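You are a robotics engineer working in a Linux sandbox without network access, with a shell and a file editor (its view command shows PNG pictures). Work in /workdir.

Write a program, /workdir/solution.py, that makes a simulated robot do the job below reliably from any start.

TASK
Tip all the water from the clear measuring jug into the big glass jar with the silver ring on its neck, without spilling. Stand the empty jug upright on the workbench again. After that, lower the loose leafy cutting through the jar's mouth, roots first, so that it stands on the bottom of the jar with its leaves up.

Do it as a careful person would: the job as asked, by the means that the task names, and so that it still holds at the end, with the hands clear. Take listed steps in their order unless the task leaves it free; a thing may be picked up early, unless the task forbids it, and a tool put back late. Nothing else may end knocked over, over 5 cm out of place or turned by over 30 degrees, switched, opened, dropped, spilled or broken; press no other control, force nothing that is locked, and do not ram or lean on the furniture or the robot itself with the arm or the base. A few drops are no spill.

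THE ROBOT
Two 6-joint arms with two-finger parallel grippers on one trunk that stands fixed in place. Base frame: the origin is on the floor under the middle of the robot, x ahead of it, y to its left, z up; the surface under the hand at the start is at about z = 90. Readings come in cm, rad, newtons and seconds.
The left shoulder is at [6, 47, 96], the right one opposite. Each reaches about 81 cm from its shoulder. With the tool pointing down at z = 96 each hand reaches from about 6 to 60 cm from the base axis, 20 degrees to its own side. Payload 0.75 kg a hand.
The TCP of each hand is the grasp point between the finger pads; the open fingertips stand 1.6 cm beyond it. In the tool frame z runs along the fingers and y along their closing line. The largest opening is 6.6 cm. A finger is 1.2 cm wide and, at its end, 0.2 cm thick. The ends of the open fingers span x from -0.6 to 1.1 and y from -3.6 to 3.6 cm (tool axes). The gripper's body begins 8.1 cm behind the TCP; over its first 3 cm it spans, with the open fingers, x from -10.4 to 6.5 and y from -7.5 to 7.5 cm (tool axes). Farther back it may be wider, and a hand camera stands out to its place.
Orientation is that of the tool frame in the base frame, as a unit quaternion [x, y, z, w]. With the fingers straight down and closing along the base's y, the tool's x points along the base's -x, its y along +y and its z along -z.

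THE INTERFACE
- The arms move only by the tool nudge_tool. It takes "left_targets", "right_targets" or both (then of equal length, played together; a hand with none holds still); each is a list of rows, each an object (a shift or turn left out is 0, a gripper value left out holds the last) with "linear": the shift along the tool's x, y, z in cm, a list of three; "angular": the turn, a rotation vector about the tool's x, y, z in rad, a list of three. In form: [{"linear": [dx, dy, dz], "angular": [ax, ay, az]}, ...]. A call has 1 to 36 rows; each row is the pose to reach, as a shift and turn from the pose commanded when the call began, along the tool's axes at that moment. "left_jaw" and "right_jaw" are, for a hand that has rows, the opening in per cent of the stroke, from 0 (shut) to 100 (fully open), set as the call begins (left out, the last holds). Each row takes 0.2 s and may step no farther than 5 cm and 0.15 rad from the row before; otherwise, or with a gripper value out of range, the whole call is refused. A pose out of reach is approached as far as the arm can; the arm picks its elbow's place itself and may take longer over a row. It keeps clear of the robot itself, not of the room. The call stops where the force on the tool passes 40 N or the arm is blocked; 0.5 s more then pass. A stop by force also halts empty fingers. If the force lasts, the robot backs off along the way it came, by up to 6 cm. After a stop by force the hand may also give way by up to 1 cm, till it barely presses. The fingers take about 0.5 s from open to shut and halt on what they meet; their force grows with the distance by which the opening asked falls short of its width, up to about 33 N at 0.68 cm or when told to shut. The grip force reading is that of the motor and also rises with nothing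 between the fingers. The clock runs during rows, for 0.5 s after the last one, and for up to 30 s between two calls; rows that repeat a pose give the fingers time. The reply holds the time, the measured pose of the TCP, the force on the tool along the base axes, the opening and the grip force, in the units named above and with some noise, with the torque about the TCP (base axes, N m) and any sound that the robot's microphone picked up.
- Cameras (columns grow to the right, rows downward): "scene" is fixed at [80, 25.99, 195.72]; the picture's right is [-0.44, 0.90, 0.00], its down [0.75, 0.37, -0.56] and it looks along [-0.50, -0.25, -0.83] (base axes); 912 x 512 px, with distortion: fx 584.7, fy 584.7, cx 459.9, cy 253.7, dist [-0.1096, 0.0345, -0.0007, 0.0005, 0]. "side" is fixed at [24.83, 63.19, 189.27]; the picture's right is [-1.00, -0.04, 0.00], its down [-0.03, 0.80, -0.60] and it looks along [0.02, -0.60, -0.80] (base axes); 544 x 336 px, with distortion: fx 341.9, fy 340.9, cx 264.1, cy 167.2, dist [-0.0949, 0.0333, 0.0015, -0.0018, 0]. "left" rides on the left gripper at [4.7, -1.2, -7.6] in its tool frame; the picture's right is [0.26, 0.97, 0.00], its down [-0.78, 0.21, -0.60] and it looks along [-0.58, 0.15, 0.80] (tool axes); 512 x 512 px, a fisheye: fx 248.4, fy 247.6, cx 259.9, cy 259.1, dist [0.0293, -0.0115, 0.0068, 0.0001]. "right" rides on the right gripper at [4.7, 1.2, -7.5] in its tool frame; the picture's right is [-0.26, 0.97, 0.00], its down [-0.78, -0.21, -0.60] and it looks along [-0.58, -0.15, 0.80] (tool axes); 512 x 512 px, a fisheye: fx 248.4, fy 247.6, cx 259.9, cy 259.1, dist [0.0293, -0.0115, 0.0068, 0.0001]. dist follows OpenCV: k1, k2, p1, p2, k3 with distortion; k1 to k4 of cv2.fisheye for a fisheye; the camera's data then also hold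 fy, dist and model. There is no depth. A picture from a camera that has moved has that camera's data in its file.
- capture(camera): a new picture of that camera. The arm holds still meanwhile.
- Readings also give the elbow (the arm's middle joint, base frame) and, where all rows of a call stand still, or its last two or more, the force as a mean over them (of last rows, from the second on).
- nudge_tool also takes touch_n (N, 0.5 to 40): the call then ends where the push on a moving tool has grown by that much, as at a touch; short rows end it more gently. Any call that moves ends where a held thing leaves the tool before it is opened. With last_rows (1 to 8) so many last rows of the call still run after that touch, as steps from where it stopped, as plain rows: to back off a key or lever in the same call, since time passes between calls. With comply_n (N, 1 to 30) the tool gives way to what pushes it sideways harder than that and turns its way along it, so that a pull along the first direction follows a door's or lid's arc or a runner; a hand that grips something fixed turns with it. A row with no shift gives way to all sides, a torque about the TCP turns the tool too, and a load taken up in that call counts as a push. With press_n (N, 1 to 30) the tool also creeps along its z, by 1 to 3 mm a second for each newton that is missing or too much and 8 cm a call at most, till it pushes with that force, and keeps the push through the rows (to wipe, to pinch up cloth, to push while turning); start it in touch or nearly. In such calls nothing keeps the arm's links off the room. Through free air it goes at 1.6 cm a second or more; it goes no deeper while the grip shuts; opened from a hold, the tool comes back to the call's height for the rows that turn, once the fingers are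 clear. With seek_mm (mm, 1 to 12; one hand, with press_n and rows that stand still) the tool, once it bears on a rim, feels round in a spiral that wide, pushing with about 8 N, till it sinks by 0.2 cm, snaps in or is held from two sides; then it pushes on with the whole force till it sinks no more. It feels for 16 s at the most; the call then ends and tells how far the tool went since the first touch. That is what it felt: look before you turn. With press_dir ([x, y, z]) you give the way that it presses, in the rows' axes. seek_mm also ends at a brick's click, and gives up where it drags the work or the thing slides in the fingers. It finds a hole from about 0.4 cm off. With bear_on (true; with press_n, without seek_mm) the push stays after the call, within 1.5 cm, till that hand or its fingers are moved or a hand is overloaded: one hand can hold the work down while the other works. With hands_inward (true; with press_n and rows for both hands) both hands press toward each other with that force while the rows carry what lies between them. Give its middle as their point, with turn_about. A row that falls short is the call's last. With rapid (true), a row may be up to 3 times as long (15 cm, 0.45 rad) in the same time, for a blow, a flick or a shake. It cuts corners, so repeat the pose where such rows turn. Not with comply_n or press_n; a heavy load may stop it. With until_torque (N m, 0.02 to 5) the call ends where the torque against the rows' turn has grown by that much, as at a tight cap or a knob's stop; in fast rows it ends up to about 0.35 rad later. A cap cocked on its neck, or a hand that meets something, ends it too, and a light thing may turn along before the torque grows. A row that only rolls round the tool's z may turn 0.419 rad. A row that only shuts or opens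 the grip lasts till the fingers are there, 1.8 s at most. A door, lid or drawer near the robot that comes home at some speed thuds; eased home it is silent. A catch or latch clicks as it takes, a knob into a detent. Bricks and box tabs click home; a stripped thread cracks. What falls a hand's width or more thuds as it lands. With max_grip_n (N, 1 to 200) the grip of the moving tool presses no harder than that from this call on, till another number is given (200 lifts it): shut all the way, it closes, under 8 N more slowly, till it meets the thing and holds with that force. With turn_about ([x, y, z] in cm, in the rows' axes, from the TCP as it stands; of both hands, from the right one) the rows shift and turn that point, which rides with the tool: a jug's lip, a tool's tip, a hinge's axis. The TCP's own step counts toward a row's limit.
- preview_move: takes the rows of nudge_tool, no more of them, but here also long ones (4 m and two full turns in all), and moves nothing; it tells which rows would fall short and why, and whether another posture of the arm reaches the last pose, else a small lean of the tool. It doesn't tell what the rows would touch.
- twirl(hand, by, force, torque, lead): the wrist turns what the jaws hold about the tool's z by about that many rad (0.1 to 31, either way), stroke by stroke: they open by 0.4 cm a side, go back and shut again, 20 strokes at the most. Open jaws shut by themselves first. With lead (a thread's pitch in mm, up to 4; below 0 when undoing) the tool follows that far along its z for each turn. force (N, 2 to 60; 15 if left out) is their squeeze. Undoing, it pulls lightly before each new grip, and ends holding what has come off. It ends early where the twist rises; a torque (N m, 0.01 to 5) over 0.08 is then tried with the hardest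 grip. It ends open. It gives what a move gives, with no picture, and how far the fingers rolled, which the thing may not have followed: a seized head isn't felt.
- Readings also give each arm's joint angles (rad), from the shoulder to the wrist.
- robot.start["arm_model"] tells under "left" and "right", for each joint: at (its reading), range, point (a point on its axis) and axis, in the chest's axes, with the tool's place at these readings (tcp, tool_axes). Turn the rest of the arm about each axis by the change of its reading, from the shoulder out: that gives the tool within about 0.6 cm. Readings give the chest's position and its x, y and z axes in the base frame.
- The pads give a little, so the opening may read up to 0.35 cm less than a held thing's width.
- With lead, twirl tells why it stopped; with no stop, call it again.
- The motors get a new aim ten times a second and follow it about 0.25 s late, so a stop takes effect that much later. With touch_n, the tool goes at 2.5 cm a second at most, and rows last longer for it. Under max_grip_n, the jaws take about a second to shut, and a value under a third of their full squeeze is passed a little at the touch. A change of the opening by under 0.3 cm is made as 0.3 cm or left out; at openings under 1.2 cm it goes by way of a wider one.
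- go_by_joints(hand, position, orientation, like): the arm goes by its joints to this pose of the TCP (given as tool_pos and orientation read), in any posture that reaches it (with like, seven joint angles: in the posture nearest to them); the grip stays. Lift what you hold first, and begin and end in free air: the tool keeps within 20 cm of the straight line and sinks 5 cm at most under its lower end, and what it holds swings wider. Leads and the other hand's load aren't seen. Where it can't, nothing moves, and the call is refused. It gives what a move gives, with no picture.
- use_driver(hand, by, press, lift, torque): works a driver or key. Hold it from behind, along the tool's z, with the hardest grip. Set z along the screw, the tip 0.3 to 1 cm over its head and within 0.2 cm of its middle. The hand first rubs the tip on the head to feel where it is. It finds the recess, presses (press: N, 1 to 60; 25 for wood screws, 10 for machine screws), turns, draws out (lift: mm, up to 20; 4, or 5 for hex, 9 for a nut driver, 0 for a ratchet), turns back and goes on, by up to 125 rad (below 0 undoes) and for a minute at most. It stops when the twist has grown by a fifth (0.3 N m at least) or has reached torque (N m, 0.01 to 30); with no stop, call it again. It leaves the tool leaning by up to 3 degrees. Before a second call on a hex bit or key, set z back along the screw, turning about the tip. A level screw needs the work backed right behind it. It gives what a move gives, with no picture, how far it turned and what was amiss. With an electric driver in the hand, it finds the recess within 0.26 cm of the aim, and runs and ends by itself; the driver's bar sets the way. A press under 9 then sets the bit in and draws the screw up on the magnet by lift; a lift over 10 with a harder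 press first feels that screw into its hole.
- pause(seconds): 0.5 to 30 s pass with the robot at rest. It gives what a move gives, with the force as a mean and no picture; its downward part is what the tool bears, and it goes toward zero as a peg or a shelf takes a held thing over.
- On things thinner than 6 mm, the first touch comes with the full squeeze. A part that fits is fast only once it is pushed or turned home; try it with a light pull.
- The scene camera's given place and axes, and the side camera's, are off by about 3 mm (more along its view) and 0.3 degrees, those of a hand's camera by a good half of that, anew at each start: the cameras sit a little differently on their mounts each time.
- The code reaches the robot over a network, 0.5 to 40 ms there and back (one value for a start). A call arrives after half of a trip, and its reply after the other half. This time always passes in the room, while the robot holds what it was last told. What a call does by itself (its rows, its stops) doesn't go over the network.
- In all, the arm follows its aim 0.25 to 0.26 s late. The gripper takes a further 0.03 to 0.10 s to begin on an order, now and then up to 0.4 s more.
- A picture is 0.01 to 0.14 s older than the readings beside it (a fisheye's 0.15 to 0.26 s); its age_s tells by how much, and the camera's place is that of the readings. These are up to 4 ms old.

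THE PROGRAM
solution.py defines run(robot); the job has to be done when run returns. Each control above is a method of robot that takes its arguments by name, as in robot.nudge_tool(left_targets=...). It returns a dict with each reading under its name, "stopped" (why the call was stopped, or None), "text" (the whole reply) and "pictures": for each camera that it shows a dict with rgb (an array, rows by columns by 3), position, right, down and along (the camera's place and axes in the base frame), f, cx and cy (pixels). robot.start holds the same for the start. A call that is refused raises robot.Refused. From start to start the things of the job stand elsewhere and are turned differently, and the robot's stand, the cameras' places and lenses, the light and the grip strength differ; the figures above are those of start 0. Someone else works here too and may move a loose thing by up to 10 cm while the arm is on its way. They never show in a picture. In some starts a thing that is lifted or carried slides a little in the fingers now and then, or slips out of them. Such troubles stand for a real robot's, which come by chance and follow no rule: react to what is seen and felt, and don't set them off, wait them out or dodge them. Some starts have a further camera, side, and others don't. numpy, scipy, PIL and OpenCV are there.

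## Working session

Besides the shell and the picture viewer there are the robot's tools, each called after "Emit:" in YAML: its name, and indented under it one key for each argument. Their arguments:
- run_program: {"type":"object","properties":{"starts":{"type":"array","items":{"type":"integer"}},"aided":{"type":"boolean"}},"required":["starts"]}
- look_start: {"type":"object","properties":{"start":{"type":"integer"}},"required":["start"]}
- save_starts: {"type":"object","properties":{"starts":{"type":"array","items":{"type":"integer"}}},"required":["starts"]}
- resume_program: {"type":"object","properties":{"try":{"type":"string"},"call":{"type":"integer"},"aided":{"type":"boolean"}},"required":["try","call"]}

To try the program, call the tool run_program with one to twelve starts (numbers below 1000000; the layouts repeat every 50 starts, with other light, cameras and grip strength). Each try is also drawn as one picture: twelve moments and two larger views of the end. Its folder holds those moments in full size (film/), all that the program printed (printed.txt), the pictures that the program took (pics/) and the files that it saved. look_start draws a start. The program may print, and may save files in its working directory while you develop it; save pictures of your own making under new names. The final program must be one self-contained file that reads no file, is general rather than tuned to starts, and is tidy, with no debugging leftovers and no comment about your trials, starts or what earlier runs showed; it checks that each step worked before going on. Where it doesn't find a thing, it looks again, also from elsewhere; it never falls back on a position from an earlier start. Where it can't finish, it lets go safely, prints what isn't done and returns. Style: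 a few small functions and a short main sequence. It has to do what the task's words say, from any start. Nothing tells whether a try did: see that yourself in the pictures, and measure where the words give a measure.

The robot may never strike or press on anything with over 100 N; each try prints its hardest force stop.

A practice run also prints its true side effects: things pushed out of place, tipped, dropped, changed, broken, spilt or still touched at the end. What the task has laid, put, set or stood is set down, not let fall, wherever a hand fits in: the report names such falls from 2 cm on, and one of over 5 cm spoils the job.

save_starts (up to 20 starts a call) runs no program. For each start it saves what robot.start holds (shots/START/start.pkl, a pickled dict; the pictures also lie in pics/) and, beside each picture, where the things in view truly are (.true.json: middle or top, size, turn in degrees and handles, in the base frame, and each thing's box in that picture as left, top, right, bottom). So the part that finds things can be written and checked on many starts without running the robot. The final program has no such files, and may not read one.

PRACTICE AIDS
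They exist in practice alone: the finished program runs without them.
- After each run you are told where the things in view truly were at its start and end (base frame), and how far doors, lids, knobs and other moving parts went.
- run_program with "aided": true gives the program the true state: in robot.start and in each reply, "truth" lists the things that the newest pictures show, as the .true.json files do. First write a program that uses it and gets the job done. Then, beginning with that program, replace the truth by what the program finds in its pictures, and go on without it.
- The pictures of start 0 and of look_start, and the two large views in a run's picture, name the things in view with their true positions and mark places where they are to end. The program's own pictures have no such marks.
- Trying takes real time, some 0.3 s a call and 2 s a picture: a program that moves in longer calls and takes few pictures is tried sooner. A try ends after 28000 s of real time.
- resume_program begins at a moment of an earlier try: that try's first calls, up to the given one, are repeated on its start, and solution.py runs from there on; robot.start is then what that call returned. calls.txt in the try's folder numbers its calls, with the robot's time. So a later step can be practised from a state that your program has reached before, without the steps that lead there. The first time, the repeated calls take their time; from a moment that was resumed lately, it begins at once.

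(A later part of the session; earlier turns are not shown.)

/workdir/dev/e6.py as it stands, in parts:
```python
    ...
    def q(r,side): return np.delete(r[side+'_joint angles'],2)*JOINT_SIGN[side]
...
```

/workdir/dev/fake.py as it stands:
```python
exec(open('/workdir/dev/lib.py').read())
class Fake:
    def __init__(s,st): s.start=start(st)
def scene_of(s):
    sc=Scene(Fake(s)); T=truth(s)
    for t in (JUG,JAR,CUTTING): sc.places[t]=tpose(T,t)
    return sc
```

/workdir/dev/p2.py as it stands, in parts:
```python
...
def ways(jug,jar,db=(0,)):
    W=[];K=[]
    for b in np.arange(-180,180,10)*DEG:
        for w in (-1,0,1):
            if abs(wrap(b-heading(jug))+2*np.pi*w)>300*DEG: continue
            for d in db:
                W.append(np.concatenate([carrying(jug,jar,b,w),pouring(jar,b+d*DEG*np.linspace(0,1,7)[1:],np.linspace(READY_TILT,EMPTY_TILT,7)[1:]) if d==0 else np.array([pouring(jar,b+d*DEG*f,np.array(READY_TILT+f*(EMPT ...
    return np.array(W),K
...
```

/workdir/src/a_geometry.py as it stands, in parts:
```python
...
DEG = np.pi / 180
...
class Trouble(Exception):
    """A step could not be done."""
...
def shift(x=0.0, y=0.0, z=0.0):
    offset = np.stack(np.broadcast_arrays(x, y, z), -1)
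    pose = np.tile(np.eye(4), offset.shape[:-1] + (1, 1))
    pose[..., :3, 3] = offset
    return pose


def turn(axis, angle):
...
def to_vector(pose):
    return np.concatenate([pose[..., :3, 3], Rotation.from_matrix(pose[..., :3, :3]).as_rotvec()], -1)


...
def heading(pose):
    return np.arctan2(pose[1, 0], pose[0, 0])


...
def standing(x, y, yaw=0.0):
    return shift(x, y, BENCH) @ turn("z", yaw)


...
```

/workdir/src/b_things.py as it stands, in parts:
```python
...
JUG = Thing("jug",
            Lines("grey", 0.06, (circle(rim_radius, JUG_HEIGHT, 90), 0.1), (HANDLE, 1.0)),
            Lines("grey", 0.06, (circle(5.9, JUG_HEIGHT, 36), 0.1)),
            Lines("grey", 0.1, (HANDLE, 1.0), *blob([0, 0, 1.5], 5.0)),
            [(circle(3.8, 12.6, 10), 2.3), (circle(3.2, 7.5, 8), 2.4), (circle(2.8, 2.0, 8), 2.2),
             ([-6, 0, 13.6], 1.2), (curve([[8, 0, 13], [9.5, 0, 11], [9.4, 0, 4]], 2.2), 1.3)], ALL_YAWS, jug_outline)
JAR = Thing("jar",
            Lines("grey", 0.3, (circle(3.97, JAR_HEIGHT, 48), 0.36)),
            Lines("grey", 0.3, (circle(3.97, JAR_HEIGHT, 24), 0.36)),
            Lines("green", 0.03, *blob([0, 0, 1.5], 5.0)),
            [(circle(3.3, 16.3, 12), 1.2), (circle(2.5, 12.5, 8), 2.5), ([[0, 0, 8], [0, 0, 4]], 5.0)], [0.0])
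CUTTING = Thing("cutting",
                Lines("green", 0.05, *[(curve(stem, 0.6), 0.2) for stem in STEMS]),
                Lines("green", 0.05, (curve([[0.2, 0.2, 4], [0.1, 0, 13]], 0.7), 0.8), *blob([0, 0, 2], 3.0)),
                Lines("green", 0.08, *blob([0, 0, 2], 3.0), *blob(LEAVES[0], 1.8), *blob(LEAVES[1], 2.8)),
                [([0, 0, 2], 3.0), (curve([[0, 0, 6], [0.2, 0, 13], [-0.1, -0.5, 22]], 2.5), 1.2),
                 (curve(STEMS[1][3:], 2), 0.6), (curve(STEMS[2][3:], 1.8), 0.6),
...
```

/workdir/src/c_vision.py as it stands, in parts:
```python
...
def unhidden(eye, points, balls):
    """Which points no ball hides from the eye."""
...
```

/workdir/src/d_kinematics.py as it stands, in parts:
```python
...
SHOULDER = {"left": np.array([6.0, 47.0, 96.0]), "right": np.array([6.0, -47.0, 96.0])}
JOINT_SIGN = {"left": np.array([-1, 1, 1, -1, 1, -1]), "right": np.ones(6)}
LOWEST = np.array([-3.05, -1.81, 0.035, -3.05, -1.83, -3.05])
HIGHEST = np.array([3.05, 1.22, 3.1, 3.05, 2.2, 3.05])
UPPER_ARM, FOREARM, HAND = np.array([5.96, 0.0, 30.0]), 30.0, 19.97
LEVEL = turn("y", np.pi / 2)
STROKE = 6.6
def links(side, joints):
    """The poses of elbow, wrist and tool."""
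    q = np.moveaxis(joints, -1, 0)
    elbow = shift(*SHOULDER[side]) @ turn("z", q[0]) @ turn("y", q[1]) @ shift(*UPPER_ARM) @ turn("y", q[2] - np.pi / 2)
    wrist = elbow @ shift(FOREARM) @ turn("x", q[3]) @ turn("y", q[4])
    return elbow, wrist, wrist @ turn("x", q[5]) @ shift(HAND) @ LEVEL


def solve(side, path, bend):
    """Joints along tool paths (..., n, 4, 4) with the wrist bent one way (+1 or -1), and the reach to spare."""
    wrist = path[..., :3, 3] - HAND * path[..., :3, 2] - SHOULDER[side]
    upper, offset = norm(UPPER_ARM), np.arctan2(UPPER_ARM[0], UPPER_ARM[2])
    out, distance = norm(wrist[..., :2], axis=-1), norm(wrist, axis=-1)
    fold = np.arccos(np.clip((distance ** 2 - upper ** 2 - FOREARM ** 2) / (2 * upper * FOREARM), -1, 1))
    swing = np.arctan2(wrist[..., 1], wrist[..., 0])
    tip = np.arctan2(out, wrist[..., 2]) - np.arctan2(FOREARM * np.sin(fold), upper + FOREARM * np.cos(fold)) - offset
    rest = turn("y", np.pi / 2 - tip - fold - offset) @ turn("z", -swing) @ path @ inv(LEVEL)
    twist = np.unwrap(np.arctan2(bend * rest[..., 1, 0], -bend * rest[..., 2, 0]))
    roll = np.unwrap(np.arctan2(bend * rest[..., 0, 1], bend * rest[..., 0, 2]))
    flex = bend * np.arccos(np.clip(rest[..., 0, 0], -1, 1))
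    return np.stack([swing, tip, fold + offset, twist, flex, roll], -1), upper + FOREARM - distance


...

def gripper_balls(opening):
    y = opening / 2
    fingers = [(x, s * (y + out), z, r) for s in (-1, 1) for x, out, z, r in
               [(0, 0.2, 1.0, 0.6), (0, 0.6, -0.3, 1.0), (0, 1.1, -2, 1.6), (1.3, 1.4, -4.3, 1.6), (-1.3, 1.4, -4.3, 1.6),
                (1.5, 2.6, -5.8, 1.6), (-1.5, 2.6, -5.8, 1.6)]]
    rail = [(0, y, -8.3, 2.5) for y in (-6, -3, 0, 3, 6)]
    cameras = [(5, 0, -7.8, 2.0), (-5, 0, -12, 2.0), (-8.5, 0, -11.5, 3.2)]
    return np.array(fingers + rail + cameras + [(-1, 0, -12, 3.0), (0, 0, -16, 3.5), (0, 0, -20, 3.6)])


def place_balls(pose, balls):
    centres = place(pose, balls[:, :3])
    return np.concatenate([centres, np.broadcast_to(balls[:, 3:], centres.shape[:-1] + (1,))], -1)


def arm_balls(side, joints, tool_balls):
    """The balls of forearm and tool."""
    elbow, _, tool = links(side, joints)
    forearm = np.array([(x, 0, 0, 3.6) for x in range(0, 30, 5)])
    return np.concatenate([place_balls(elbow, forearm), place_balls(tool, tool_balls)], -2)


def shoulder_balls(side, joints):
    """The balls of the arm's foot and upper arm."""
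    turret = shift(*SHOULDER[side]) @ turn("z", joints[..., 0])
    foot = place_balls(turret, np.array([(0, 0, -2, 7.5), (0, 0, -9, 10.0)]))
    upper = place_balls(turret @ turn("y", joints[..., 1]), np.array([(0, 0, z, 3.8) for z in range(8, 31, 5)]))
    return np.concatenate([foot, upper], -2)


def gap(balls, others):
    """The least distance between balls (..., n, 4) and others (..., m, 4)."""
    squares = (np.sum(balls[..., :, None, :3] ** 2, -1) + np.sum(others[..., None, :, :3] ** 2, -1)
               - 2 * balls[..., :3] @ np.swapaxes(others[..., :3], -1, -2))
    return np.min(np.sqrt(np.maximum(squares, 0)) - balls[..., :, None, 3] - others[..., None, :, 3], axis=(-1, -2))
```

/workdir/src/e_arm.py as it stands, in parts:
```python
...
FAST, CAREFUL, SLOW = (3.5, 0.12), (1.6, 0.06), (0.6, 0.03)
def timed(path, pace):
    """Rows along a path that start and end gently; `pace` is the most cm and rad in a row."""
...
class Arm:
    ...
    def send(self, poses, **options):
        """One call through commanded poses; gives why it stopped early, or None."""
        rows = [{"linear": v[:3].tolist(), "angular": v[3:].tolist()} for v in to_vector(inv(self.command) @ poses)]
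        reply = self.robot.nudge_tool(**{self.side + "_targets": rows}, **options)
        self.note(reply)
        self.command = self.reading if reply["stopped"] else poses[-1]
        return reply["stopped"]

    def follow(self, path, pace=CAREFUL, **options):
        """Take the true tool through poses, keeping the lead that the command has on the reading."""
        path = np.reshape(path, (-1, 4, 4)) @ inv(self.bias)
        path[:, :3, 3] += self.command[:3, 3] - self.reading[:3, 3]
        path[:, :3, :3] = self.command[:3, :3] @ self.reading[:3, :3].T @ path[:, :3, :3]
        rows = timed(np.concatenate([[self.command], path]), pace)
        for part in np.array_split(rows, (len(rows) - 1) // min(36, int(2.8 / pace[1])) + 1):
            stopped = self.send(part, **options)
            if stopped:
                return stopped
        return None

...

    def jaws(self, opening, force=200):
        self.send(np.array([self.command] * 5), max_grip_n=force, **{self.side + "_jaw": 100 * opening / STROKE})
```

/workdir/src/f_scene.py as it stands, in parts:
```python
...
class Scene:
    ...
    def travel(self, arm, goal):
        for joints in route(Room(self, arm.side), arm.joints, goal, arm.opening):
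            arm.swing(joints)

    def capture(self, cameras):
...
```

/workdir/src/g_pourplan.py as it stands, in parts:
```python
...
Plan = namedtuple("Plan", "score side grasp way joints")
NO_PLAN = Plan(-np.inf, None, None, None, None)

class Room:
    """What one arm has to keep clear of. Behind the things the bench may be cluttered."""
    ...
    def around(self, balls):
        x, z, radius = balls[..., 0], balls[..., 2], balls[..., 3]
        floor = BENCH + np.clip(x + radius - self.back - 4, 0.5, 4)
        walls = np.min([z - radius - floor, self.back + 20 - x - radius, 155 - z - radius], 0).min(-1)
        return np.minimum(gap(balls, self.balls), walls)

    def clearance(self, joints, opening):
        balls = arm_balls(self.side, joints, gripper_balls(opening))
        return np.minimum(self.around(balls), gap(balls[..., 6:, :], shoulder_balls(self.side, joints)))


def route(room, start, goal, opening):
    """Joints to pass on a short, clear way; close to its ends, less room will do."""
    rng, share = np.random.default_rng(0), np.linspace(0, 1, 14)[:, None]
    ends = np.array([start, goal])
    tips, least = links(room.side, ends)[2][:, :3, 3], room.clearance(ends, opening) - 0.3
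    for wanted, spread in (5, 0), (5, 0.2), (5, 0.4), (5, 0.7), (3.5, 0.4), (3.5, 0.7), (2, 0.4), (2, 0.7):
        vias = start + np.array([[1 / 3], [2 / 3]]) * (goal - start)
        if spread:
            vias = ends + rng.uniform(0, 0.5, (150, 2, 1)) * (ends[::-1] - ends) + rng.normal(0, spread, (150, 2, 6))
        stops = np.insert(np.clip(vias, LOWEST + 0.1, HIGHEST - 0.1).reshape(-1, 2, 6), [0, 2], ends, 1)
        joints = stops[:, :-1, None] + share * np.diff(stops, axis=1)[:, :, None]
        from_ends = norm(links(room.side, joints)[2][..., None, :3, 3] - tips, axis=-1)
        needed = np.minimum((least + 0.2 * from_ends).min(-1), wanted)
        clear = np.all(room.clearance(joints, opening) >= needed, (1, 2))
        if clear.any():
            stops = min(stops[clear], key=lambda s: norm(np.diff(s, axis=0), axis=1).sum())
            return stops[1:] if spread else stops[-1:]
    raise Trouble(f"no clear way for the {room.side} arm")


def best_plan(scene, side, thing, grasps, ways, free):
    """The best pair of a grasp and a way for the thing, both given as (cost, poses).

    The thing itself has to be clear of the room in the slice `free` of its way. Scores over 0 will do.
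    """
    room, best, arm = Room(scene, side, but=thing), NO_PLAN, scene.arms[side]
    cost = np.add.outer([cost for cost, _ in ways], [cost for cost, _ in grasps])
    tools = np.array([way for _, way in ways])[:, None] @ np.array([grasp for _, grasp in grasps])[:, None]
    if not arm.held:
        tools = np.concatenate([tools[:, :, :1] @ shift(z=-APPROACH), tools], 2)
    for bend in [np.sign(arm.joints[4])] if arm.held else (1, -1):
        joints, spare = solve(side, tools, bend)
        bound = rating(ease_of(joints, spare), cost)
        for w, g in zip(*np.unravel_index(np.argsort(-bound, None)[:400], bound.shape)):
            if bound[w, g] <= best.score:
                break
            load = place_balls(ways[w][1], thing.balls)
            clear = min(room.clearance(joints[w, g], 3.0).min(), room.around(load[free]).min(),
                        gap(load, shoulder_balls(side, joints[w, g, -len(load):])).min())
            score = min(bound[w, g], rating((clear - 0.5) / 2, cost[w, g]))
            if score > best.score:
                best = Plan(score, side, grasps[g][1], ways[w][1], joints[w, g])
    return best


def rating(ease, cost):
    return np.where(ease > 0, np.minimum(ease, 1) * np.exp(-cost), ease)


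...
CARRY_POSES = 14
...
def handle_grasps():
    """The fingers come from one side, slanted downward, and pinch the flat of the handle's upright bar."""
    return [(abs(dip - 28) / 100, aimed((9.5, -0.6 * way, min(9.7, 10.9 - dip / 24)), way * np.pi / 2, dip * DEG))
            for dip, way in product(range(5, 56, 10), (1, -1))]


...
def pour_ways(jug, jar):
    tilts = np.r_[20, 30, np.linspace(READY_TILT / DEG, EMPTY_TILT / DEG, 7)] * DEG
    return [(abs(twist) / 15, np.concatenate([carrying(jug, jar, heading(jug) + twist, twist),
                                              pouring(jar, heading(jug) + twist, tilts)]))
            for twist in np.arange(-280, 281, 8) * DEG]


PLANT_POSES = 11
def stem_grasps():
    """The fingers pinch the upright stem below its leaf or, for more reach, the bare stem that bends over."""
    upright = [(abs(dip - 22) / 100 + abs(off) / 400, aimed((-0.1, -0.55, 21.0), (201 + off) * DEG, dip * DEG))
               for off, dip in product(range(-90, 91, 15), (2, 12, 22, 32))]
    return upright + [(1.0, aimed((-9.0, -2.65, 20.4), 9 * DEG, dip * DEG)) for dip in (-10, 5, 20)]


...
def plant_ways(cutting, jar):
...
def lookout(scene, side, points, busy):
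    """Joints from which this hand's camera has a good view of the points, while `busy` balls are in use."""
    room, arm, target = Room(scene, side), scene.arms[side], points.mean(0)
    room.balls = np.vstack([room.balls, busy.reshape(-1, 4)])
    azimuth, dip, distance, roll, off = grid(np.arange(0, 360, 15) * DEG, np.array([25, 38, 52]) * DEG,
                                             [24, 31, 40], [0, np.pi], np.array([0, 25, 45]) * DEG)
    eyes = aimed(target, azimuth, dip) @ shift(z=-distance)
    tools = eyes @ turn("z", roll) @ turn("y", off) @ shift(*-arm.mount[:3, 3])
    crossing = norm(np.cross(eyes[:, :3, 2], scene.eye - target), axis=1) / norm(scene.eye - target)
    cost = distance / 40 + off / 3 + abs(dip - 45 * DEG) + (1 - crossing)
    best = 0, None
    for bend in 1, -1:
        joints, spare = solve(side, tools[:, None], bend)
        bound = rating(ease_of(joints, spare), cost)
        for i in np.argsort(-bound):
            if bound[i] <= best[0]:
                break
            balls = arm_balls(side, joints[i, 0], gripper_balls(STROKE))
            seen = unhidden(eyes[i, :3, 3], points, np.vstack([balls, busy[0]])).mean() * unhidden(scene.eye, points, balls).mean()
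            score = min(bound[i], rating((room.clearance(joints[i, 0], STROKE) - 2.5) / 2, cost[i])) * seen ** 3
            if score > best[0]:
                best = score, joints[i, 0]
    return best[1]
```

View /workdir/runs/009_start3/film.png

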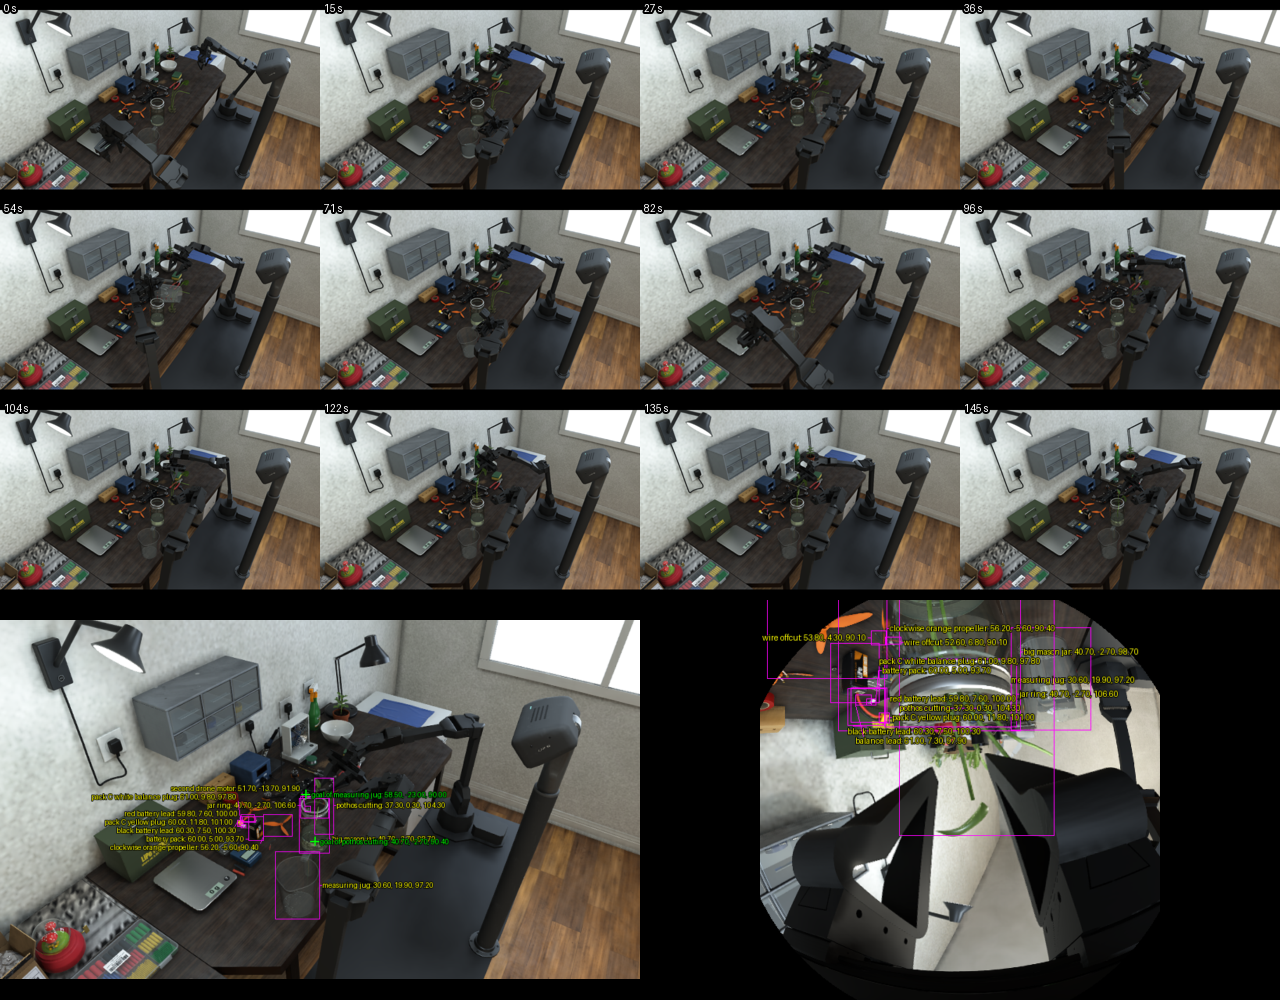

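```bash
cd /workdir; ls runs; cat runs/009_start3/printed.txt | cut -c1-260 | head -80; tail -5 runs/009_start3/calls.txt | cut -c1-200; cat dev/p3.py dev/p5.py dev/v3.py dev/v4.py dev/e6.py
```

```text
003_start0
004_start13
005_start4
006_start4
007_start18
008_start13
008_start7
009_start12
009_start21
009_start3
009_start9
010_start21
011_start21
   call 1 nudge_tool ['left hand out of reach, approached as far as the arm can: row 4 (row 4: joint 5 at its end (1 is at the shoulder); short by 0.8 cm and 0.0 rad)']
   call 2 nudge_tool ['right hand out of reach, approached as far as the arm can: row 4 (row 4: joint 5 at its end (1 is at the shoulder); short by 0.8 cm and 0.0 rad)']
plan 0.8469833083741644 slant 54.99999999999999
14 pre ([30.6, 19.7, 97.2], -82.0, 0, 90.0) ([40.7, -2.7, 98.7], -111.0, 0, 90.0)
17 pre2 ([30.6, 19.7, 97.2], -82.0, 0, 90.0) ([40.7, -2.7, 98.7], -111.0, 0, 90.0)
 miss [-0.03  0.    0.26  0.13 -0.19  0.17]
19 at ([30.6, 19.7, 97.2], -82.0, 0, 90.0) ([40.7, -2.7, 98.7], -111.0, 0, 90.0)
22 shut tool in jug vs plan [ 0.03  0.31  0.35  0.3  -0.59 -0.62] w 0.88 lip [-11.17  30.5   14.6 ] liperr [ 0.12 -0.37  0.15] ([30.7, 19.4, 97.3], -82.0, 0, 90.0)
26 up tool in jug vs plan [ 0.03  0.18  0.28 -1.7  -0.67  0.49] w 0.88 lip [-10.95  30.83  18.52] liperr [ 0.33  0.3  -0.47] ([30.7, 19.7, 101.2], -83.0, 1, 93.9)
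31 near tool in jug vs plan [-1.02 -0.29  0.11 -1.58 -0.59 -0.69] w 0.88 lip [-8.27 -2.33 19.82] liperr [ 0.41  0.05 -1.23] ([23.1, -7.8, 104.3], -164.0, 11, 95.3)
36 tilt40 tool in jug vs plan [-1.49 -0.28  0.02 -1.43 -0.61 -0.95] w 0.88 lip [-2.15 -1.15 19.37] liperr [-0.51 -0.05 -1.53] ([27.8, -7.0, 109.3], -165.0, 40, 98.0)
44 tilt54 tool in jug vs plan [-1.55 -0.32 -0.06 -0.15 -0.65 -5.47] w 0.88 lip [-0.8  -0.75 19.48] liperr [ 0.04 -0.37 -0.4 ] ([29.2, -6.3, 111.2], -168.0, 49, 99.9)
50 tilt78 tool in jug vs plan [-1.66 -0.66 -0.1  -1.27 -0.59 -5.1 ] w 0.88 lip [-1.13 -0.61 18.  ] liperr [-0.3  -0.68 -0.82] ([30.7, -5.8, 114.4], -174.0, 75, 104.0)
53 tilt102 tool in jug vs plan [-1.42 -0.99 -0.27  1.21 -0.59 -3.36] w 0.84 lip [-1.21 -0.22 17.41] liperr [-0.74 -0.16 -0.9 ] ([34.0, -4.8, 117.0], 22.0, 99, 107.1)
58 above tool in jug vs plan [-0.08  0.06  0.73 -2.6  -2.38  0.98] w 0.82 lip [-11.63  31.85  20.25] liperr [ 0.16  0.46 -0.6 ] ([29.8, 20.2, 103.6], -84.0, 6, 95.4)
62 low tool in jug vs plan [-0.17  0.27  0.82 -2.95  1.2   0.81] w 0.82 lip [-11.41  30.97  14.79] liperr [-0.14  0.22 -0.61] ([30.5, 19.5, 98.0], -84.0, 5, 90.0)
64 down tool in jug vs plan [-0.2   0.37  0.64  0.49 -0.47 -2.16] w 0.8 lip [-11.06  30.6   15.11] liperr [-0.14 -0.28  0.5 ] ([30.6, 19.7, 97.5], -84.0, 3, 89.7)
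68 left ([30.6, 19.9, 97.2], -73.0, 0, 90.0) ([40.7, -2.7, 98.7], -111.0, 0, 90.0)
76 between ([33.5, -18.7, 103.9], -19.0, 0, 90.0) ([40.7, -2.7, 98.7], -111.0, 0, 90.0)
plan right 0.25100927232132775 [-0.1  -0.55 21.  ]
     cutting/scene:0.84*1.0 cutting/side:0.55*1.0 cutting/right:0.99*0.9 [ 0.16 -0.16  0.18  0.5   1.    1.51]
83 cpre ([33.5, -18.7, 103.9], -19.0, 0, 90.0) ([40.7, -2.7, 98.7], -111.0, 0, 90.0)
     cutting/right:1.00*0.7 cutting/scene:0.73*0.6 [ 0.18 -0.15  0.33  0.74  0.59  1.63]
89 cpre2 ([33.5, -18.7, 103.9], -19.0, 0, 90.0) ([40.7, -2.7, 98.7], -111.0, 0, 90.0)
 miss [-0.13  0.05  0.35 -0.01  0.23  0.41]
92 cat ([33.5, -18.7, 103.9], -19.0, 0, 90.0) ([40.7, -2.7, 98.7], -111.0, 0, 90.0)
95 cshut jar/scene:1.00*1.0 jar/right:0.66*1.0 cutting/scene:0.80*0.4 cutting/right:0.98*0.5 
     w 0.0 root vs jar [ -5.12 -16.1   -0.04] true [ -4.55 -15.65   0.26] grasp [-0.07  0.09  0.49 -1.2   1.99 -7.17] bias [ 0.76  0.13  0.11 -1.53 -2.76  0.99] ([32.7, -18.4, 104.6], -26.0, 6, 89.9)
100 cup jar/scene:1.00*1.0 jar/side:1.00*1.0 jar/left:1.00*1.0 jar/right:0.82*1.0 cutting/scene:0.84*0.9 cutting/side:0.53*1.0 cutting/left:0.89*1.0 cutting/right:0.94*0.3 
     w 0.0 root vs jar [ -1.99 -15.93   6.99] true [ -1.93 -15.69   6.98] grasp [-0.25  0.11  0.87  0.09  4.13 -7.41] bias [-0.04 -0.05  0.21  1.44  0.98  2.68] ([33.9, -18.4, 110.9], -21.0, 1, 96.9)
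105 cover jar/scene:0.95*1.0 jar/side:0.97*1.0 jar/left:0.90*1.0 jar/right:0.00*0.0 cutting/scene:0.96*1.0 cutting/side:0.83*1.0 cutting/left:0.90*0.4 cutting/right:0.97*0.5 
     w 0.0 root vs jar [-0.45 -0.43 20.8 ] true [-0.17 -0.26 21.07] grasp [-0.37  0.17  1.03 -1.38  1.98 -9.02] bias [-0.46  0.24 -0.1   2.01 -0.58  1.77] ([36.6, 0.7, 124.8], -69.0, 2, 110.6)
 miss [ 0.28  0.41 -1.06]
 miss [ 0.01 -0.03  0.06]
112 ch18.6 jar/scene:0.95*1.0 jar/left:0.92*1.0 cutting/scene:0.92*1.0 cutting/left:0.83*0.5 
     w 0.0 root vs jar [ 0.05 -0.16 18.33] true [-0.07  0.09 18.62] grasp [-0.35  0.15  1.01 -2.66  2.51 -9.88] bias [-0.1   0.23  0.07  0.42 -0.14  1.19] ([37.3, 0.7, 122.6], -68.0, 1, 108.6)
 miss [-0.23  0.03  0.52]
 miss [-0.04  0.09  0.01]
118 ch18.6 jar/scene:0.96*1.0 jar/left:0.93*1.0 cutting/scene:0.90*1.0 cutting/left:0.86*0.5 
     w 0.0 root vs jar [-0.04 -0.05 18.73] true [ 0.01 -0.05 18.98] grasp [ -0.32   0.12   0.99  -3.33   2.3  -10.32] bias [-0.15  0.31  0.1   0.2   0.08  0.62] ([37.1, 0.9, 122.8], -68.0, 1, 108.8)
 miss [ 0.13  0.14 -2.14]
 miss [ 0.06  0.03 -0.  ]
122 ch15.5 jar/scene:0.98*1.0 jar/left:0.96*1.0 cutting/scene:0.90*1.0 cutting/left:0.78*0.6 
     w 0.0 root vs jar [ 0.17 -0.13 15.73] true [ 0.39 -0.01 15.89] grasp [ -0.27   0.09   0.98  -4.11   1.86 -10.34] bias [-0.24  0.35  0.05  0.24  0.16  0.05] ([37.3, 0.8, 119.7], -67.0, 1, 105.7)
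 miss [-0.16 -0.13  0.15]
 miss [-0.03  0.06  0.62]
129 ch11 jar/scene:0.98*1.0 jar/left:0.98*1.0 cutting/scene:0.83*1.0 cutting/left:0.80*0.9 
     w 0.0 root vs jar [ 0.04 -0.28 11.43] true [ 0.3  -0.03 11.62] grasp [ -0.3    0.08   0.98  -3.71   1.55 -10.17] bias [ 0.1   0.31 -0.01 -0.13  0.09 -0.22] ([37.2, 0.5, 115.5], -67.0, 1, 101.6)
134 cdown jar/scene:0.90*0.9 jar/side:0.98*0.9 jar/left:0.64*0.8 jar/right:0.71*1.0 cutting/scene:0.86*1.0 cutting/side:0.53*0.9 cutting/left:0.37*0.9 cutting/right:0.66*0.5 
     w 0.0 root vs jar [ 0.03 -0.71  0.41] true [ 0.13 -0.45  0.48] grasp [-0.37  0.13  1.04 -2.21  0.51 -8.4 ] bias [ 0.27  0.24 -0.2   1.56  0.63  1.14] ([37.2, 0.5, 104.3], -68.0, 1, 90.2)
136 copen ([36.9, 0.4, 104.3], -68.0, 1, 90.2) ([40.7, -2.7, 98.7], -111.0, 0, 90.0)
141 cend ([37.3, 0.3, 104.3], -68.0, 0, 90.4) ([40.7, -2.7, 98.7], -111.0, 0, 90.0)
137 144.7 s nudge_tool
138 144.8 s capture
139 144.8 s capture
140 144.9 s capture
141 144.9 s capture
exec(open('/workdir/dev/fake.py').read())
for s in range(30):
    sc=scene_of(s); t=time.time()
    p=best_plan(sc,'left',JUG,handle_grasps(),pour_ways(sc.places[JUG],sc.places[JAR]),slice(1,CARRY_POSES)); t1=time.time()
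    try: r=route(Room(sc,'left'),sc.arms['left'].joints,p.joints[0],3.0)
    except Trouble as e: r=[]
    print(s,f'{p.score:.2f} slant {np.arccos(-p.grasp[2,2])/DEG:.0f} camz {p.grasp[2,0]:.1f} bearing {heading(p.way[CARRY_POSES])/DEG:.0f}',p.joints[0],len(r),f'{t1-t:.2f} {time.time()-t1:.2f}', Room(sc,'left').clearance(p.joints[0],3).round(1))
exec(open('/workdir/dev/fake.py').read())
for s in range(30):
    sc=scene_of(s); t=time.time(); jar=sc.places[JAR]
    p=best_plan(sc,'left',JUG,handle_grasps(),pour_ways(sc.places[JUG],jar),slice(1,CARRY_POSES))
    def lk(side,pts,busy):
        j=lookout(sc,side,pts,busy)
        if j is None: return None
        e=(links(side,j)[2]@sc.arms[side].mount)[:3,3]-pts.mean(0); return f'az {np.arctan2(-e[1],-e[0])/DEG:.0f} el {np.arcsin(e[2]/norm(e))/DEG:.0f} d {norm(e):.0f} x{links(side,j)[2][2,0]:.1f}'
    busy=lambda p,th,k: np.concatenate([arm_balls(p.side,p.joints[k+1:],gripper_balls(1)),place_balls(p.way[k:],th.balls)],1)
    k=CARRY_POSES+3
    a=lk('right',np.vstack([place(jar,JAR.lines.points),place(p.way[k],JUG.lines.points)]),busy(p,JUG,k)[:,:-len(JUG.balls)]); t1=time.time()
    Q=[best_plan(sc,side,CUTTING,stem_grasps(),plant_ways(sc.places[CUTTING],jar),slice(1,PLANT_POSES)) for side in ('right','left')]; q=max(Q,key=lambda q:q.score)
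    k=PLANT_POSES-1
    b=lk('left' if q.side=='right' else 'right',np.vstack([place(jar,JAR.lines.points),place(q.way[k],CUTTING.lines.points[CUTTING.lines.points[:,2]<14])]),busy(q,CUTTING,k)[:,:-len(CUTTING.balls)])
    print(s,f'jug {p.score:.2f}',a,f'{t1-t:.1f}s | cut {Q[0].score:.2f} {Q[1].score:.2f} x {q.grasp[0,3]:.0f} dip {-np.arcsin(q.grasp[2,2])/DEG:.0f} az {np.arctan2(q.grasp[1,2],q.grasp[0,2])/DEG%360:.0f} J5 {q.joints[0,4]:.1f} D {norm(jar[:2,3]-SHOULDER["right"][:2]):.0f} d {norm(sc.places[CUTTING][:2,3]-SHOULDER["right"][:2]):.0f}',b,f'{time.time()-t1:.1f}s')
exec(open('/workdir/dev/snap.py').read())
ims=[]
for run in ('008_start13','008_start7'):
    for s in snaps(run):
        if s['tag'] not in ('pre','pre2','up'): continue
        sc,P=restore(s); t=time.time(); S=sc.measure(P,[JUG]); print(run,s['tag'],sup(S),vec(sc.arms['left'].bias),f'{time.time()-t:.1f}')
        for (th,c),x in S.items():
            if c!='side': ims.append(label(draw([x],P[c]['rgb']),f"{s['tag']} {c} {x.support:.2f}"))
sheet(ims,4)
exec(open('/workdir/dev/snap.py').read())
ims=[]
for run in ('009_start3','009_start12'):
    for s in snaps(run):
        if s['tag'] not in ('cpre','cover','cdown'): continue
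        sc,P=restore(s); t=time.time(); S=sc.measure(P,[JAR,CUTTING] if s['tag']!='cpre' else [CUTTING])
        for c in P:
            if c=='side' or (c=='scene' and s['tag']=='cpre'): continue
            if s['tag']=='cdown' and c=='right': continue
            X=[x for (th,cc),x in S.items() if cc==c]
            ims.append(label(draw(X,P[c]['rgb']),f"{s['tag']} {c} "+' '.join(f'{x.support:.2f}' for x in X)))
sheet(ims,4)
def run(robot):
    np.set_printoptions(precision=2,suppress=True)
    def q(r,side): return np.delete(r[side+'_joint angles'],2)*JOINT_SIGN[side]
    side='right'; S={'r':robot.start}
    def go(j,like=True):
        pose=links(side,np.array(j))[2]
        try:
            r=robot.go_by_joints(hand=side,position=pose[:3,3].tolist(),orientation=Rotation.from_matrix(pose[:3,:3]).as_quat().tolist(),**({'like':np.insert(j*JOINT_SIGN[side],2,0).tolist()} if like else {}))
            print('ok',j,pose[:3,3],abs(q(r,side)-j).max().round(2)); S['r']=r; S['p']=pose; return True
        except robot.Refused as e: print('no',j,pose[:3,3],str(e)[:12])
    g=np.array([0.47,0.32,0.99,1.3,1.44,1.87]); a=np.array([0.17,0.12,1.02,0.68,1.82,1.33])
    go(a)
    v=to_vector(inv(S['p'])@links(side,g)[2]); print(robot.preview_move(right_targets=[{'linear':v[:3].tolist(),'angular':v[3:].tolist()}])['text'])
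    for d in ([0,-.15,0,0,0,0],[0,0,0,0,0,-.5],[0,0,0,0,0,.5],[.2,0,0,0,0,0],[-.2,0,0,0,0,0],[0,0,0,0,-.4,0],[0,-.05,0,0,0,0],[0,0,0,0,0,0]): go(g+d)
    go(g,False)
```

```bash
cd /workdir; cp -r src src_v1; python - <<'E'
import re
p='src/d_kinematics.py'; s=open(p).read()
s=s.replace("LOWEST = np.array([-3.05, -1.81, 0.035, -3.05, -1.83, -3.05])","LOWEST = np.array([-3.05, -1.81, 0.035, -3.05, 0.12, -3.05])")
a=s.index("def solve("); b=s.index("def gripper_balls")
s=s[:a]+'''def solve(side, path):
    """Joints along tool paths (..., n, 4, 4); the wrist always stays bent the same way."""
    wrist = path[..., :3, 3] - HAND * path[..., :3, 2] - SHOULDER[side]
    upper, offset = norm(UPPER_ARM), np.arctan2(UPPER_ARM[0], UPPER_ARM[2])
    out, distance = norm(wrist[..., :2], axis=-1), norm(wrist, axis=-1)
    fold = np.arccos(np.clip((distance ** 2 - upper ** 2 - FOREARM ** 2) / (2 * upper * FOREARM), -1, 1))
    swing = np.arctan2(wrist[..., 1], wrist[..., 0])
    tip = np.arctan2(out, wrist[..., 2]) - np.arctan2(FOREARM * np.sin(fold), upper + FOREARM * np.cos(fold)) - offset
    rest = turn("y", np.pi / 2 - tip - fold - offset) @ turn("z", -swing) @ path @ inv(LEVEL)
    twist = np.unwrap(np.arctan2(rest[..., 1, 0], -rest[..., 2, 0]))
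    roll = np.unwrap(np.arctan2(rest[..., 0, 1], rest[..., 0, 2]))
    return np.stack([swing, tip, fold + offset, twist, np.arccos(np.clip(rest[..., 0, 0], -1, 1)), roll], -1)


def ease_of(joints):
    """How well the arm can work at these joints: 1 with ease, 0 just about, less not at all."""
    tip, fold = np.exp(1j * joints[..., 1]), np.exp(1j * joints[..., 2])
    wrist = tip * (complex(UPPER_ARM[2], UPPER_ARM[0]) + FOREARM * fold)
    stops = np.minimum(joints - LOWEST, HIGHEST - joints).min(-1)
    return np.min([(stops - 0.08) / 0.25, (norm(UPPER_ARM) + FOREARM - abs(wrist) - 0.8) / 3, (wrist.imag - 6) / 6], 0)


'''+s[b:]
open(p,'w').write(s)

p='src/e_arm.py'; s=open(p).read()
a=s.index("    def follow("); b=s.index("    def jaws(")
s=s[:a]+'''    def play(self, commands, pace, **options):
        rows = timed(np.concatenate([[self.command], commands]), pace)
        for part in np.array_split(rows, (len(rows) - 1) // min(36, int(2.8 / pace[1])) + 1):
            stopped = self.send(part, **options)
            if stopped:
                return stopped
        return None

    def follow(self, path, pace=CAREFUL, **options):
        """Take the true tool through poses, keeping the lead that the command has on the reading."""
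        path = np.reshape(path, (-1, 4, 4)) @ inv(self.bias)
        path[:, :3, 3] += self.command[:3, 3] - self.reading[:3, 3]
        path[:, :3, :3] = self.command[:3, :3] @ self.reading[:3, :3].T @ path[:, :3, :3]
        return self.play(path, pace, **options)

    def settle(self, target, within=0.15):
        for _ in range(4):
            miss = to_vector(inv(self.pose) @ target)
            if norm(miss[:3]) < within and norm(miss[3:]) < 4 * within * DEG:
                break
            self.follow(target, SLOW)

    def swing(self, stops):
        """Go straight from one set of joint angles to the next."""
        joints = np.vstack([np.linspace(a, b, 25)[1:] for a, b in zip([self.joints, *stops], stops)])
        if self.play(links(self.side, joints)[2], FAST):
            raise Trouble(f"the {self.side} arm met something on its way")

'''+s[b:]
open(p,'w').write(s)

p='src/f_scene.py'; s=open(p).read()
s=s.replace('''        for joints in route(Room(self, arm.side), arm.joints, goal, arm.opening):
            arm.swing(joints)
''','''        arm.swing(route(Room(self, arm.side), arm.joints, goal, arm.opening))
''')
open(p,'w').write(s)

p='src/g_pourplan.py'; s=open(p).read()
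s=s.replace("clear = np.all(room.clearance(joints, opening) >= needed, (1, 2))","clear = np.all((room.clearance(joints, opening) >= needed) & (ease_of(joints) >= min(*ease_of(ends), 0)), (1, 2))")
a=s.index("    for bend in [np.sign"); b=s.index("def rating")
s=s[:a]+'''    joints = solve(side, tools)
    bound = rating(ease_of(joints).min(-1), cost)
    for w, g in zip(*np.unravel_index(np.argsort(-bound, None)[:600], bound.shape)):
        if bound[w, g] <= max(best.score, 0):
            break
        load = place_balls(ways[w][1], thing.balls)
        clear = min(room.clearance(joints[w, g], 3.0).min(), room.around(load[free]).min(),
                    gap(load, shoulder_balls(side, joints[w, g, -len(load):])).min())
        score = min(bound[w, g], rating((clear - 0.5) / 2, cost[w, g]))
        if score > best.score:
            best = Plan(score, side, grasps[g][1], ways[w][1], joints[w, g])
    return best


'''+s[b:]
s=s.replace("NO_PLAN = Plan(-np.inf,","NO_PLAN = Plan(0,")
s=s.replace("for dip in (-10, 5, 20)]","for dip in (-10, 5, 20, 35, 50)]")
a=s.index("    best = 0, None\n")
s=s[:a]+'''    joints = solve(side, tools[:, None])[:, 0]
    best, bound = (0, None), rating(ease_of(joints), cost)
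    for i in np.argsort(-bound):
        if bound[i] <= best[0]:
            break
        balls = arm_balls(side, joints[i], gripper_balls(STROKE))
        seen = unhidden(eyes[i, :3, 3], points, np.vstack([balls, busy[0]])).mean() * unhidden(scene.eye, points, balls).mean()
        score = min(bound[i], rating((room.clearance(joints[i], STROKE) - 2.5) / 2, cost[i])) * seen ** 3
        if score > best[0]:
            best = score, joints[i]
    return best[1]
'''
open(p,'w').write(s)
E
cat > dev/p6.py <<'E'
exec(open('/workdir/dev/fake.py').read())
for s in range(30):
    sc=scene_of(s); t=time.time(); jar=sc.places[JAR]
    home=[a.joints.round(2) for a in sc.arms.values()]
    for a in sc.arms.values(): a.joints=np.array([0,-.6,1.5,0,1.7,0])
    p=best_plan(sc,'left',JUG,handle_grasps(),pour_ways(sc.places[JUG],jar),slice(1,CARRY_POSES))
    Q=[best_plan(sc,side,CUTTING,stem_grasps(),plant_ways(sc.places[CUTTING],jar),slice(1,PLANT_POSES)) for side in ('right','left')]; q=max(Q,key=lambda q:q.score)
    print(s,f'jug {p.score:.2f}', p.score and f'dip {-np.arcsin(p.grasp[2,2])/DEG:.0f} bearing {heading(p.way[CARRY_POSES])/DEG:.0f}',f'| cut {Q[0].score:.2f} {Q[1].score:.2f}',q.score and f'x {q.grasp[0,3]:.0f} dip {-np.arcsin(q.grasp[2,2])/DEG:.0f}',f'{time.time()-t:.1f}s',*home,sc.eye.round(0))
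E
python dev/p6.py
```

```text
0 jug 0.14 dip 55 bearing 84 | cut 0.16 0.00 x -0 dip 2 0.2s [ 0.   -0.07  1.73  0.    1.49 -0.  ] [ 0.   -0.34  1.59 -0.    1.9  -0.  ] [ 80.  26. 196.]
1 jug 0.51 dip 5 bearing -170 | cut 0.28 0.00 x -0 dip 12 0.2s [-0.   -0.34  1.58 -0.    1.9  -0.  ] [ 0.   -0.34  1.58  0.    1.9   0.  ] [ 78.  70. 173.]
2 jug 0.95 dip 25 bearing 171 | cut 0.31 0.28 x -0 dip 22 0.3s [ 0.   -0.34  1.59 -0.    1.9   0.  ] [ 0.   -0.34  1.58  0.    1.9  -0.  ] [ 18.  58. 188.]
3 jug 0.85 dip 35 bearing -162 | cut 0.25 0.00 x -0 dip 22 0.2s [-0.   -0.34  1.58  0.    1.9  -0.  ] [ 0.   -0.34  1.58  0.    1.9  -0.  ] [-21.  86. 195.]
4 jug 0.87 dip 35 bearing -148 | cut 0.33 0.00 x -0 dip 22 0.2s [ 0.   -0.34  1.58 -0.    1.9   0.  ] [ 0.   -0.34  1.58 -0.    1.9  -0.  ] [ 12.  59. 185.]
5 jug 0.96 dip 25 bearing 162 | cut 0.29 0.13 x -0 dip 22 0.2s [ 0.   -0.34  1.58 -0.    1.9   0.  ] [ 0.   -0.34  1.58 -0.    1.9  -0.  ] [ 34.  71. 176.]
6 jug 0.52 dip 45 bearing -149 | cut 0.34 0.00 x -0 dip 22 0.3s [ 0.   -0.34  1.58 -0.    1.9   0.  ] [ 0.   -0.34  1.58 -0.    1.9  -0.  ] [ 66.  74. 166.]
7 jug 0.87 dip 15 bearing -178 | cut 0.23 0.00 x -0 dip 12 0.1s [-0.   -0.34  1.59  0.    1.9  -0.  ] [-0.   -0.34  1.58  0.    1.9   0.  ] [ 74.  65. 170.]
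8 jug 0.35 dip 45 bearing -166 | cut 0.26 0.00 x -0 dip 22 0.4s [ 0.   -0.34  1.58 -0.    1.9   0.  ] [ 0.   -0.34  1.58  0.    1.9  -0.  ] [ 73. -34. 193.]
9 jug 0.87 dip 35 bearing 59 | cut 0.00 0.13 x -9 dip 35 0.1s [-0.   -0.34  1.58  0.    1.9  -0.  ] [ 0.   -0.34  1.58 -0.    1.9   0.  ] [-14.  37. 188.]
10 jug 0.75 dip 55 bearing -144 | cut 0.26 0.00 x -0 dip 12 0.1s [-0.   -0.34  1.58  0.    1.9  -0.  ] [-0.   -0.34  1.58 -0.    1.9   0.  ] [ 72.  72. 169.]
11 jug 0.80 dip 35 bearing -159 | cut 0.28 0.12 x -0 dip 22 0.3s [ 0.   -0.34  1.58 -0.    1.9   0.  ] [ 0.   -0.34  1.58 -0.    1.9  -0.  ] [-39.  60. 205.]
12 jug 0.79 dip 5 bearing 180 | cut 0.27 0.12 x -0 dip 22 0.2s [ 0.   -0.34  1.58 -0.    1.9  -0.  ] [ 0.   -0.34  1.58 -0.    1.9   0.  ] [ 11.  72. 220.]
13 jug 0.88 dip 35 bearing 54 | cut 0.23 0.00 x -0 dip 2 0.1s [-0.   -0.34  1.58 -0.    1.9  -0.  ] [ 0.   -0.34  1.58 -0.    1.9  -0.  ] [ 78.  64. 172.]
14 jug 0.71 dip 55 bearing 67 | cut 0.21 0.00 x -0 dip 22 0.2s [ 0.   -0.34  1.58 -0.    1.9   0.  ] [ 0.   -0.34  1.58 -0.    1.9   0.  ] [-10.  54. 183.]
15 jug 0.79 dip 45 bearing 54 | cut 0.29 0.24 x -0 dip 12 0.2s [-0.   -0.34  1.58  0.    1.9  -0.  ] [ 0.   -0.34  1.58  0.    1.9  -0.  ] [ 13.  46. 194.]
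16 jug 0.83 dip 45 bearing -165 | cut 0.31 0.00 x -0 dip 22 0.4s [ 0.   -0.34  1.58 -0.    1.9   0.  ] [ 0.   -0.34  1.58 -0.    1.9   0.  ] [ 41. -56. 191.]
17 jug 0.84 dip 35 bearing -151 | cut 0.31 0.00 x -0 dip 22 0.1s [-0.   -0.34  1.59  0.    1.9  -0.  ] [-0.   -0.34  1.58  0.    1.9  -0.  ] [  4.  56. 186.]
18 jug 0.75 dip 55 bearing 64 | cut 0.31 0.00 x -0 dip 22 0.3s [-0.   -0.34  1.58 -0.    1.9  -0.  ] [ 0.   -0.34  1.58  0.    1.9  -0.  ] [ 75.  66. 167.]
19 jug 0.73 dip 45 bearing -149 | cut 0.25 0.31 x -0 dip 12 0.2s [-0.   -0.34  1.58  0.    1.9  -0.  ] [ 0.   -0.34  1.58  0.    1.9   0.  ] [ 58. 104. 189.]
20 jug 0.73 dip 45 bearing 68 | cut 0.26 0.09 x -0 dip 12 0.2s [ 0.   -0.34  1.59 -0.    1.9   0.  ] [ 0.   -0.34  1.58 -0.    1.9  -0.  ] [ 61.  72. 170.]
21 jug 0.93 dip 25 bearing 83 | cut 0.24 0.32 x -0 dip 22 0.2s [-0.   -0.34  1.58  0.    1.9   0.  ] [ 0.   -0.34  1.58 -0.    1.9  -0.  ] [ -5.  61. 176.]
22 jug 0.87 dip 15 bearing 175 | cut 0.24 0.11 x -0 dip 22 0.2s [ 0.   -0.34  1.58 -0.    1.9   0.  ] [ 0.   -0.34  1.58  0.    1.9  -0.  ] [ 86. -44. 188.]
23 jug 0.81 dip 45 bearing 45 | cut 0.31 0.00 x -0 dip 22 0.3s [ 0.   -0.34  1.58 -0.    1.9   0.  ] [ 0.   -0.34  1.58  0.    1.9  -0.  ] [-11.  61. 173.]
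24 jug 0.74 dip 55 bearing 68 | cut 0.26 0.00 x -0 dip 2 0.1s [-0.   -0.34  1.58  0.    1.9  -0.  ] [-0.   -0.34  1.58 -0.    1.9  -0.  ] [ 64. -81. 213.]
25 jug 0.95 dip 25 bearing 76 | cut 0.26 0.24 x -0 dip 22 0.1s [-0.   -0.34  1.59 -0.    1.9  -0.  ] [-0.   -0.34  1.58 -0.    1.9  -0.  ] [ 22.  59. 188.]
26 jug 0.00 0 | cut 0.24 0.00 x -0 dip 2 0.1s [ 0.   -0.34  1.58 -0.    1.9   0.  ] [-0.   -0.34  1.58  0.    1.9   0.  ] [ 57.  73. 178.]
27 jug 0.84 dip 45 bearing -150 | cut 0.31 0.24 x -0 dip 22 0.2s [ 0.   -0.34  1.58  0.    1.9   0.  ] [ 0.   -0.34  1.58  0.    1.9  -0.  ] [ 12.  55. 189.]
28 jug 0.83 dip 35 bearing -144 | cut 0.29 0.33 x -0 dip 22 0.1s [-0.   -0.34  1.58 -0.    1.9  -0.  ] [ 0.   -0.34  1.58 -0.    1.9  -0.  ] [ 54.  72. 176.]
29 jug 0.00 0 | cut 0.33 0.00 x -0 dip 22 0.2s [-0.   -0.34  1.58 -0.    1.9   0.  ] [-0.   -0.34  1.58  0.    1.9  -0.  ] [-26. -56. 214.]
```

```bash
cd /workdir; cat > dev/p7.py <<'E'
exec(open('/workdir/dev/fake.py').read())
rng=np.random.default_rng(1); SC=[scene_of(s) for s in range(30)]; base=[dict(sc.places) for sc in SC]
def layout(i,move):
    while True:
        P={t:standing(*p[:2,3],rng.uniform(-np.pi,np.pi)) for t,p in base[i].items()}
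        if move:
            t=[JUG,JAR,CUTTING][rng.integers(3)]; a=rng.uniform(0,7); P[t]=shift(*rng.uniform(4,10)*np.array([np.cos(a),np.sin(a)]))@P[t]
        B=[place_balls(p,t.balls) for t,p in P.items()]
        if min(gap(B[0],B[1]),gap(B[0],B[2]),gap(B[1],B[2]))>1.5: return P
if __name__=='__main__':
  for move in (0,1):
    J=[];C=[]
    for n in range(150):
        sc=SC[n%30]; sc.places=layout(n%30,move); jar=sc.places[JAR]
        for a in sc.arms.values(): a.joints=np.array([0,-.6,1.5,0,1.7,0])
        p=best_plan(sc,'left',JUG,handle_grasps(),pour_ways(sc.places[JUG],jar),slice(1,CARRY_POSES))
        Q=[best_plan(sc,side,CUTTING,stem_grasps(),plant_ways(sc.places[CUTTING],jar),slice(1,PLANT_POSES)) for side in ('right','left')]; q=max(Q,key=lambda q:q.score)
        J.append(p.score);C.append(q.score)
        for t,x in ((JUG,p),(CUTTING,q)):
            if not x.score: print(move,n%30,t.name,sc.places[t][:2,3],round(heading(sc.places[t])/DEG),'jar',jar[:2,3])
    print('move',move,'nojug',np.mean(np.array(J)==0),np.mean(np.array(J)<.2),'nocut',np.mean(np.array(C)==0),np.mean(np.array(C)<.1))
E
python dev/p7.py
```

```text
0 26 jug [46.  25.9] 118 jar [55.9 -3.5]
0 25 jug [37.65 15.4 ] -69 jar [31.9  0.2]
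0 23 jug [35.44 15.26] -25 jar [30.8 -0.5]
0 26 jug [46.  25.9] 117 jar [55.9 -3.5]
0 16 jug [34.5  14.77] -48 jar [29.8 -8.7]
0 26 jug [46.  25.9] -117 jar [55.9 -3.5]
0 22 jug [49.86 25.76] -10 jar [38.8 -0.9]
0 26 jug [46.  25.9] 78 jar [55.9 -3.5]
move 0 nojug 0.05333333333333334 0.08 nocut 0.0 0.0
1 5 jug [38.48 26.04] -76 jar [33.97  7.07]
1 25 jug [37.65 15.4 ] -42 jar [31.9  0.2]
1 29 jug [39.94 20.04] -24 jar [39.7 -3.8]
1 8 jug [33.49 34.06] 37 jar [ 37.21 -12.63]
1 12 jug [44.  22.6] -56 jar [39.36  5.09]
1 16 jug [36.78  6.55] -14 jar [29.8 -8.7]
1 25 jug [37.65 15.4 ] -84 jar [31.9  0.2]
1 17 cutting [ 23.85 -38.64] 51 jar [32.3  4.6]
1 19 jug [35.67 41.47] -97 jar [45.7  2.9]
1 23 jug [35.44 15.26] -47 jar [30.8 -0.5]
1 25 jug [37.65 15.4 ] -70 jar [31.9  0.2]
1 7 cutting [ 27.36 -31.38] 16 jar [43.3  2.6]
1 12 jug [44.  22.6] -56 jar [44.3 -1.6]
1 7 cutting [ 34.12 -30.68] 147 jar [44.6   8.55]
1 25 jug [45.7  14.54] -52 jar [31.9  0.2]
1 29 jug [37.63 15.39] -143 jar [47.16  0.09]
move 1 nojug 0.08666666666666667 0.17333333333333334 nocut 0.02 0.02666666666666667
```

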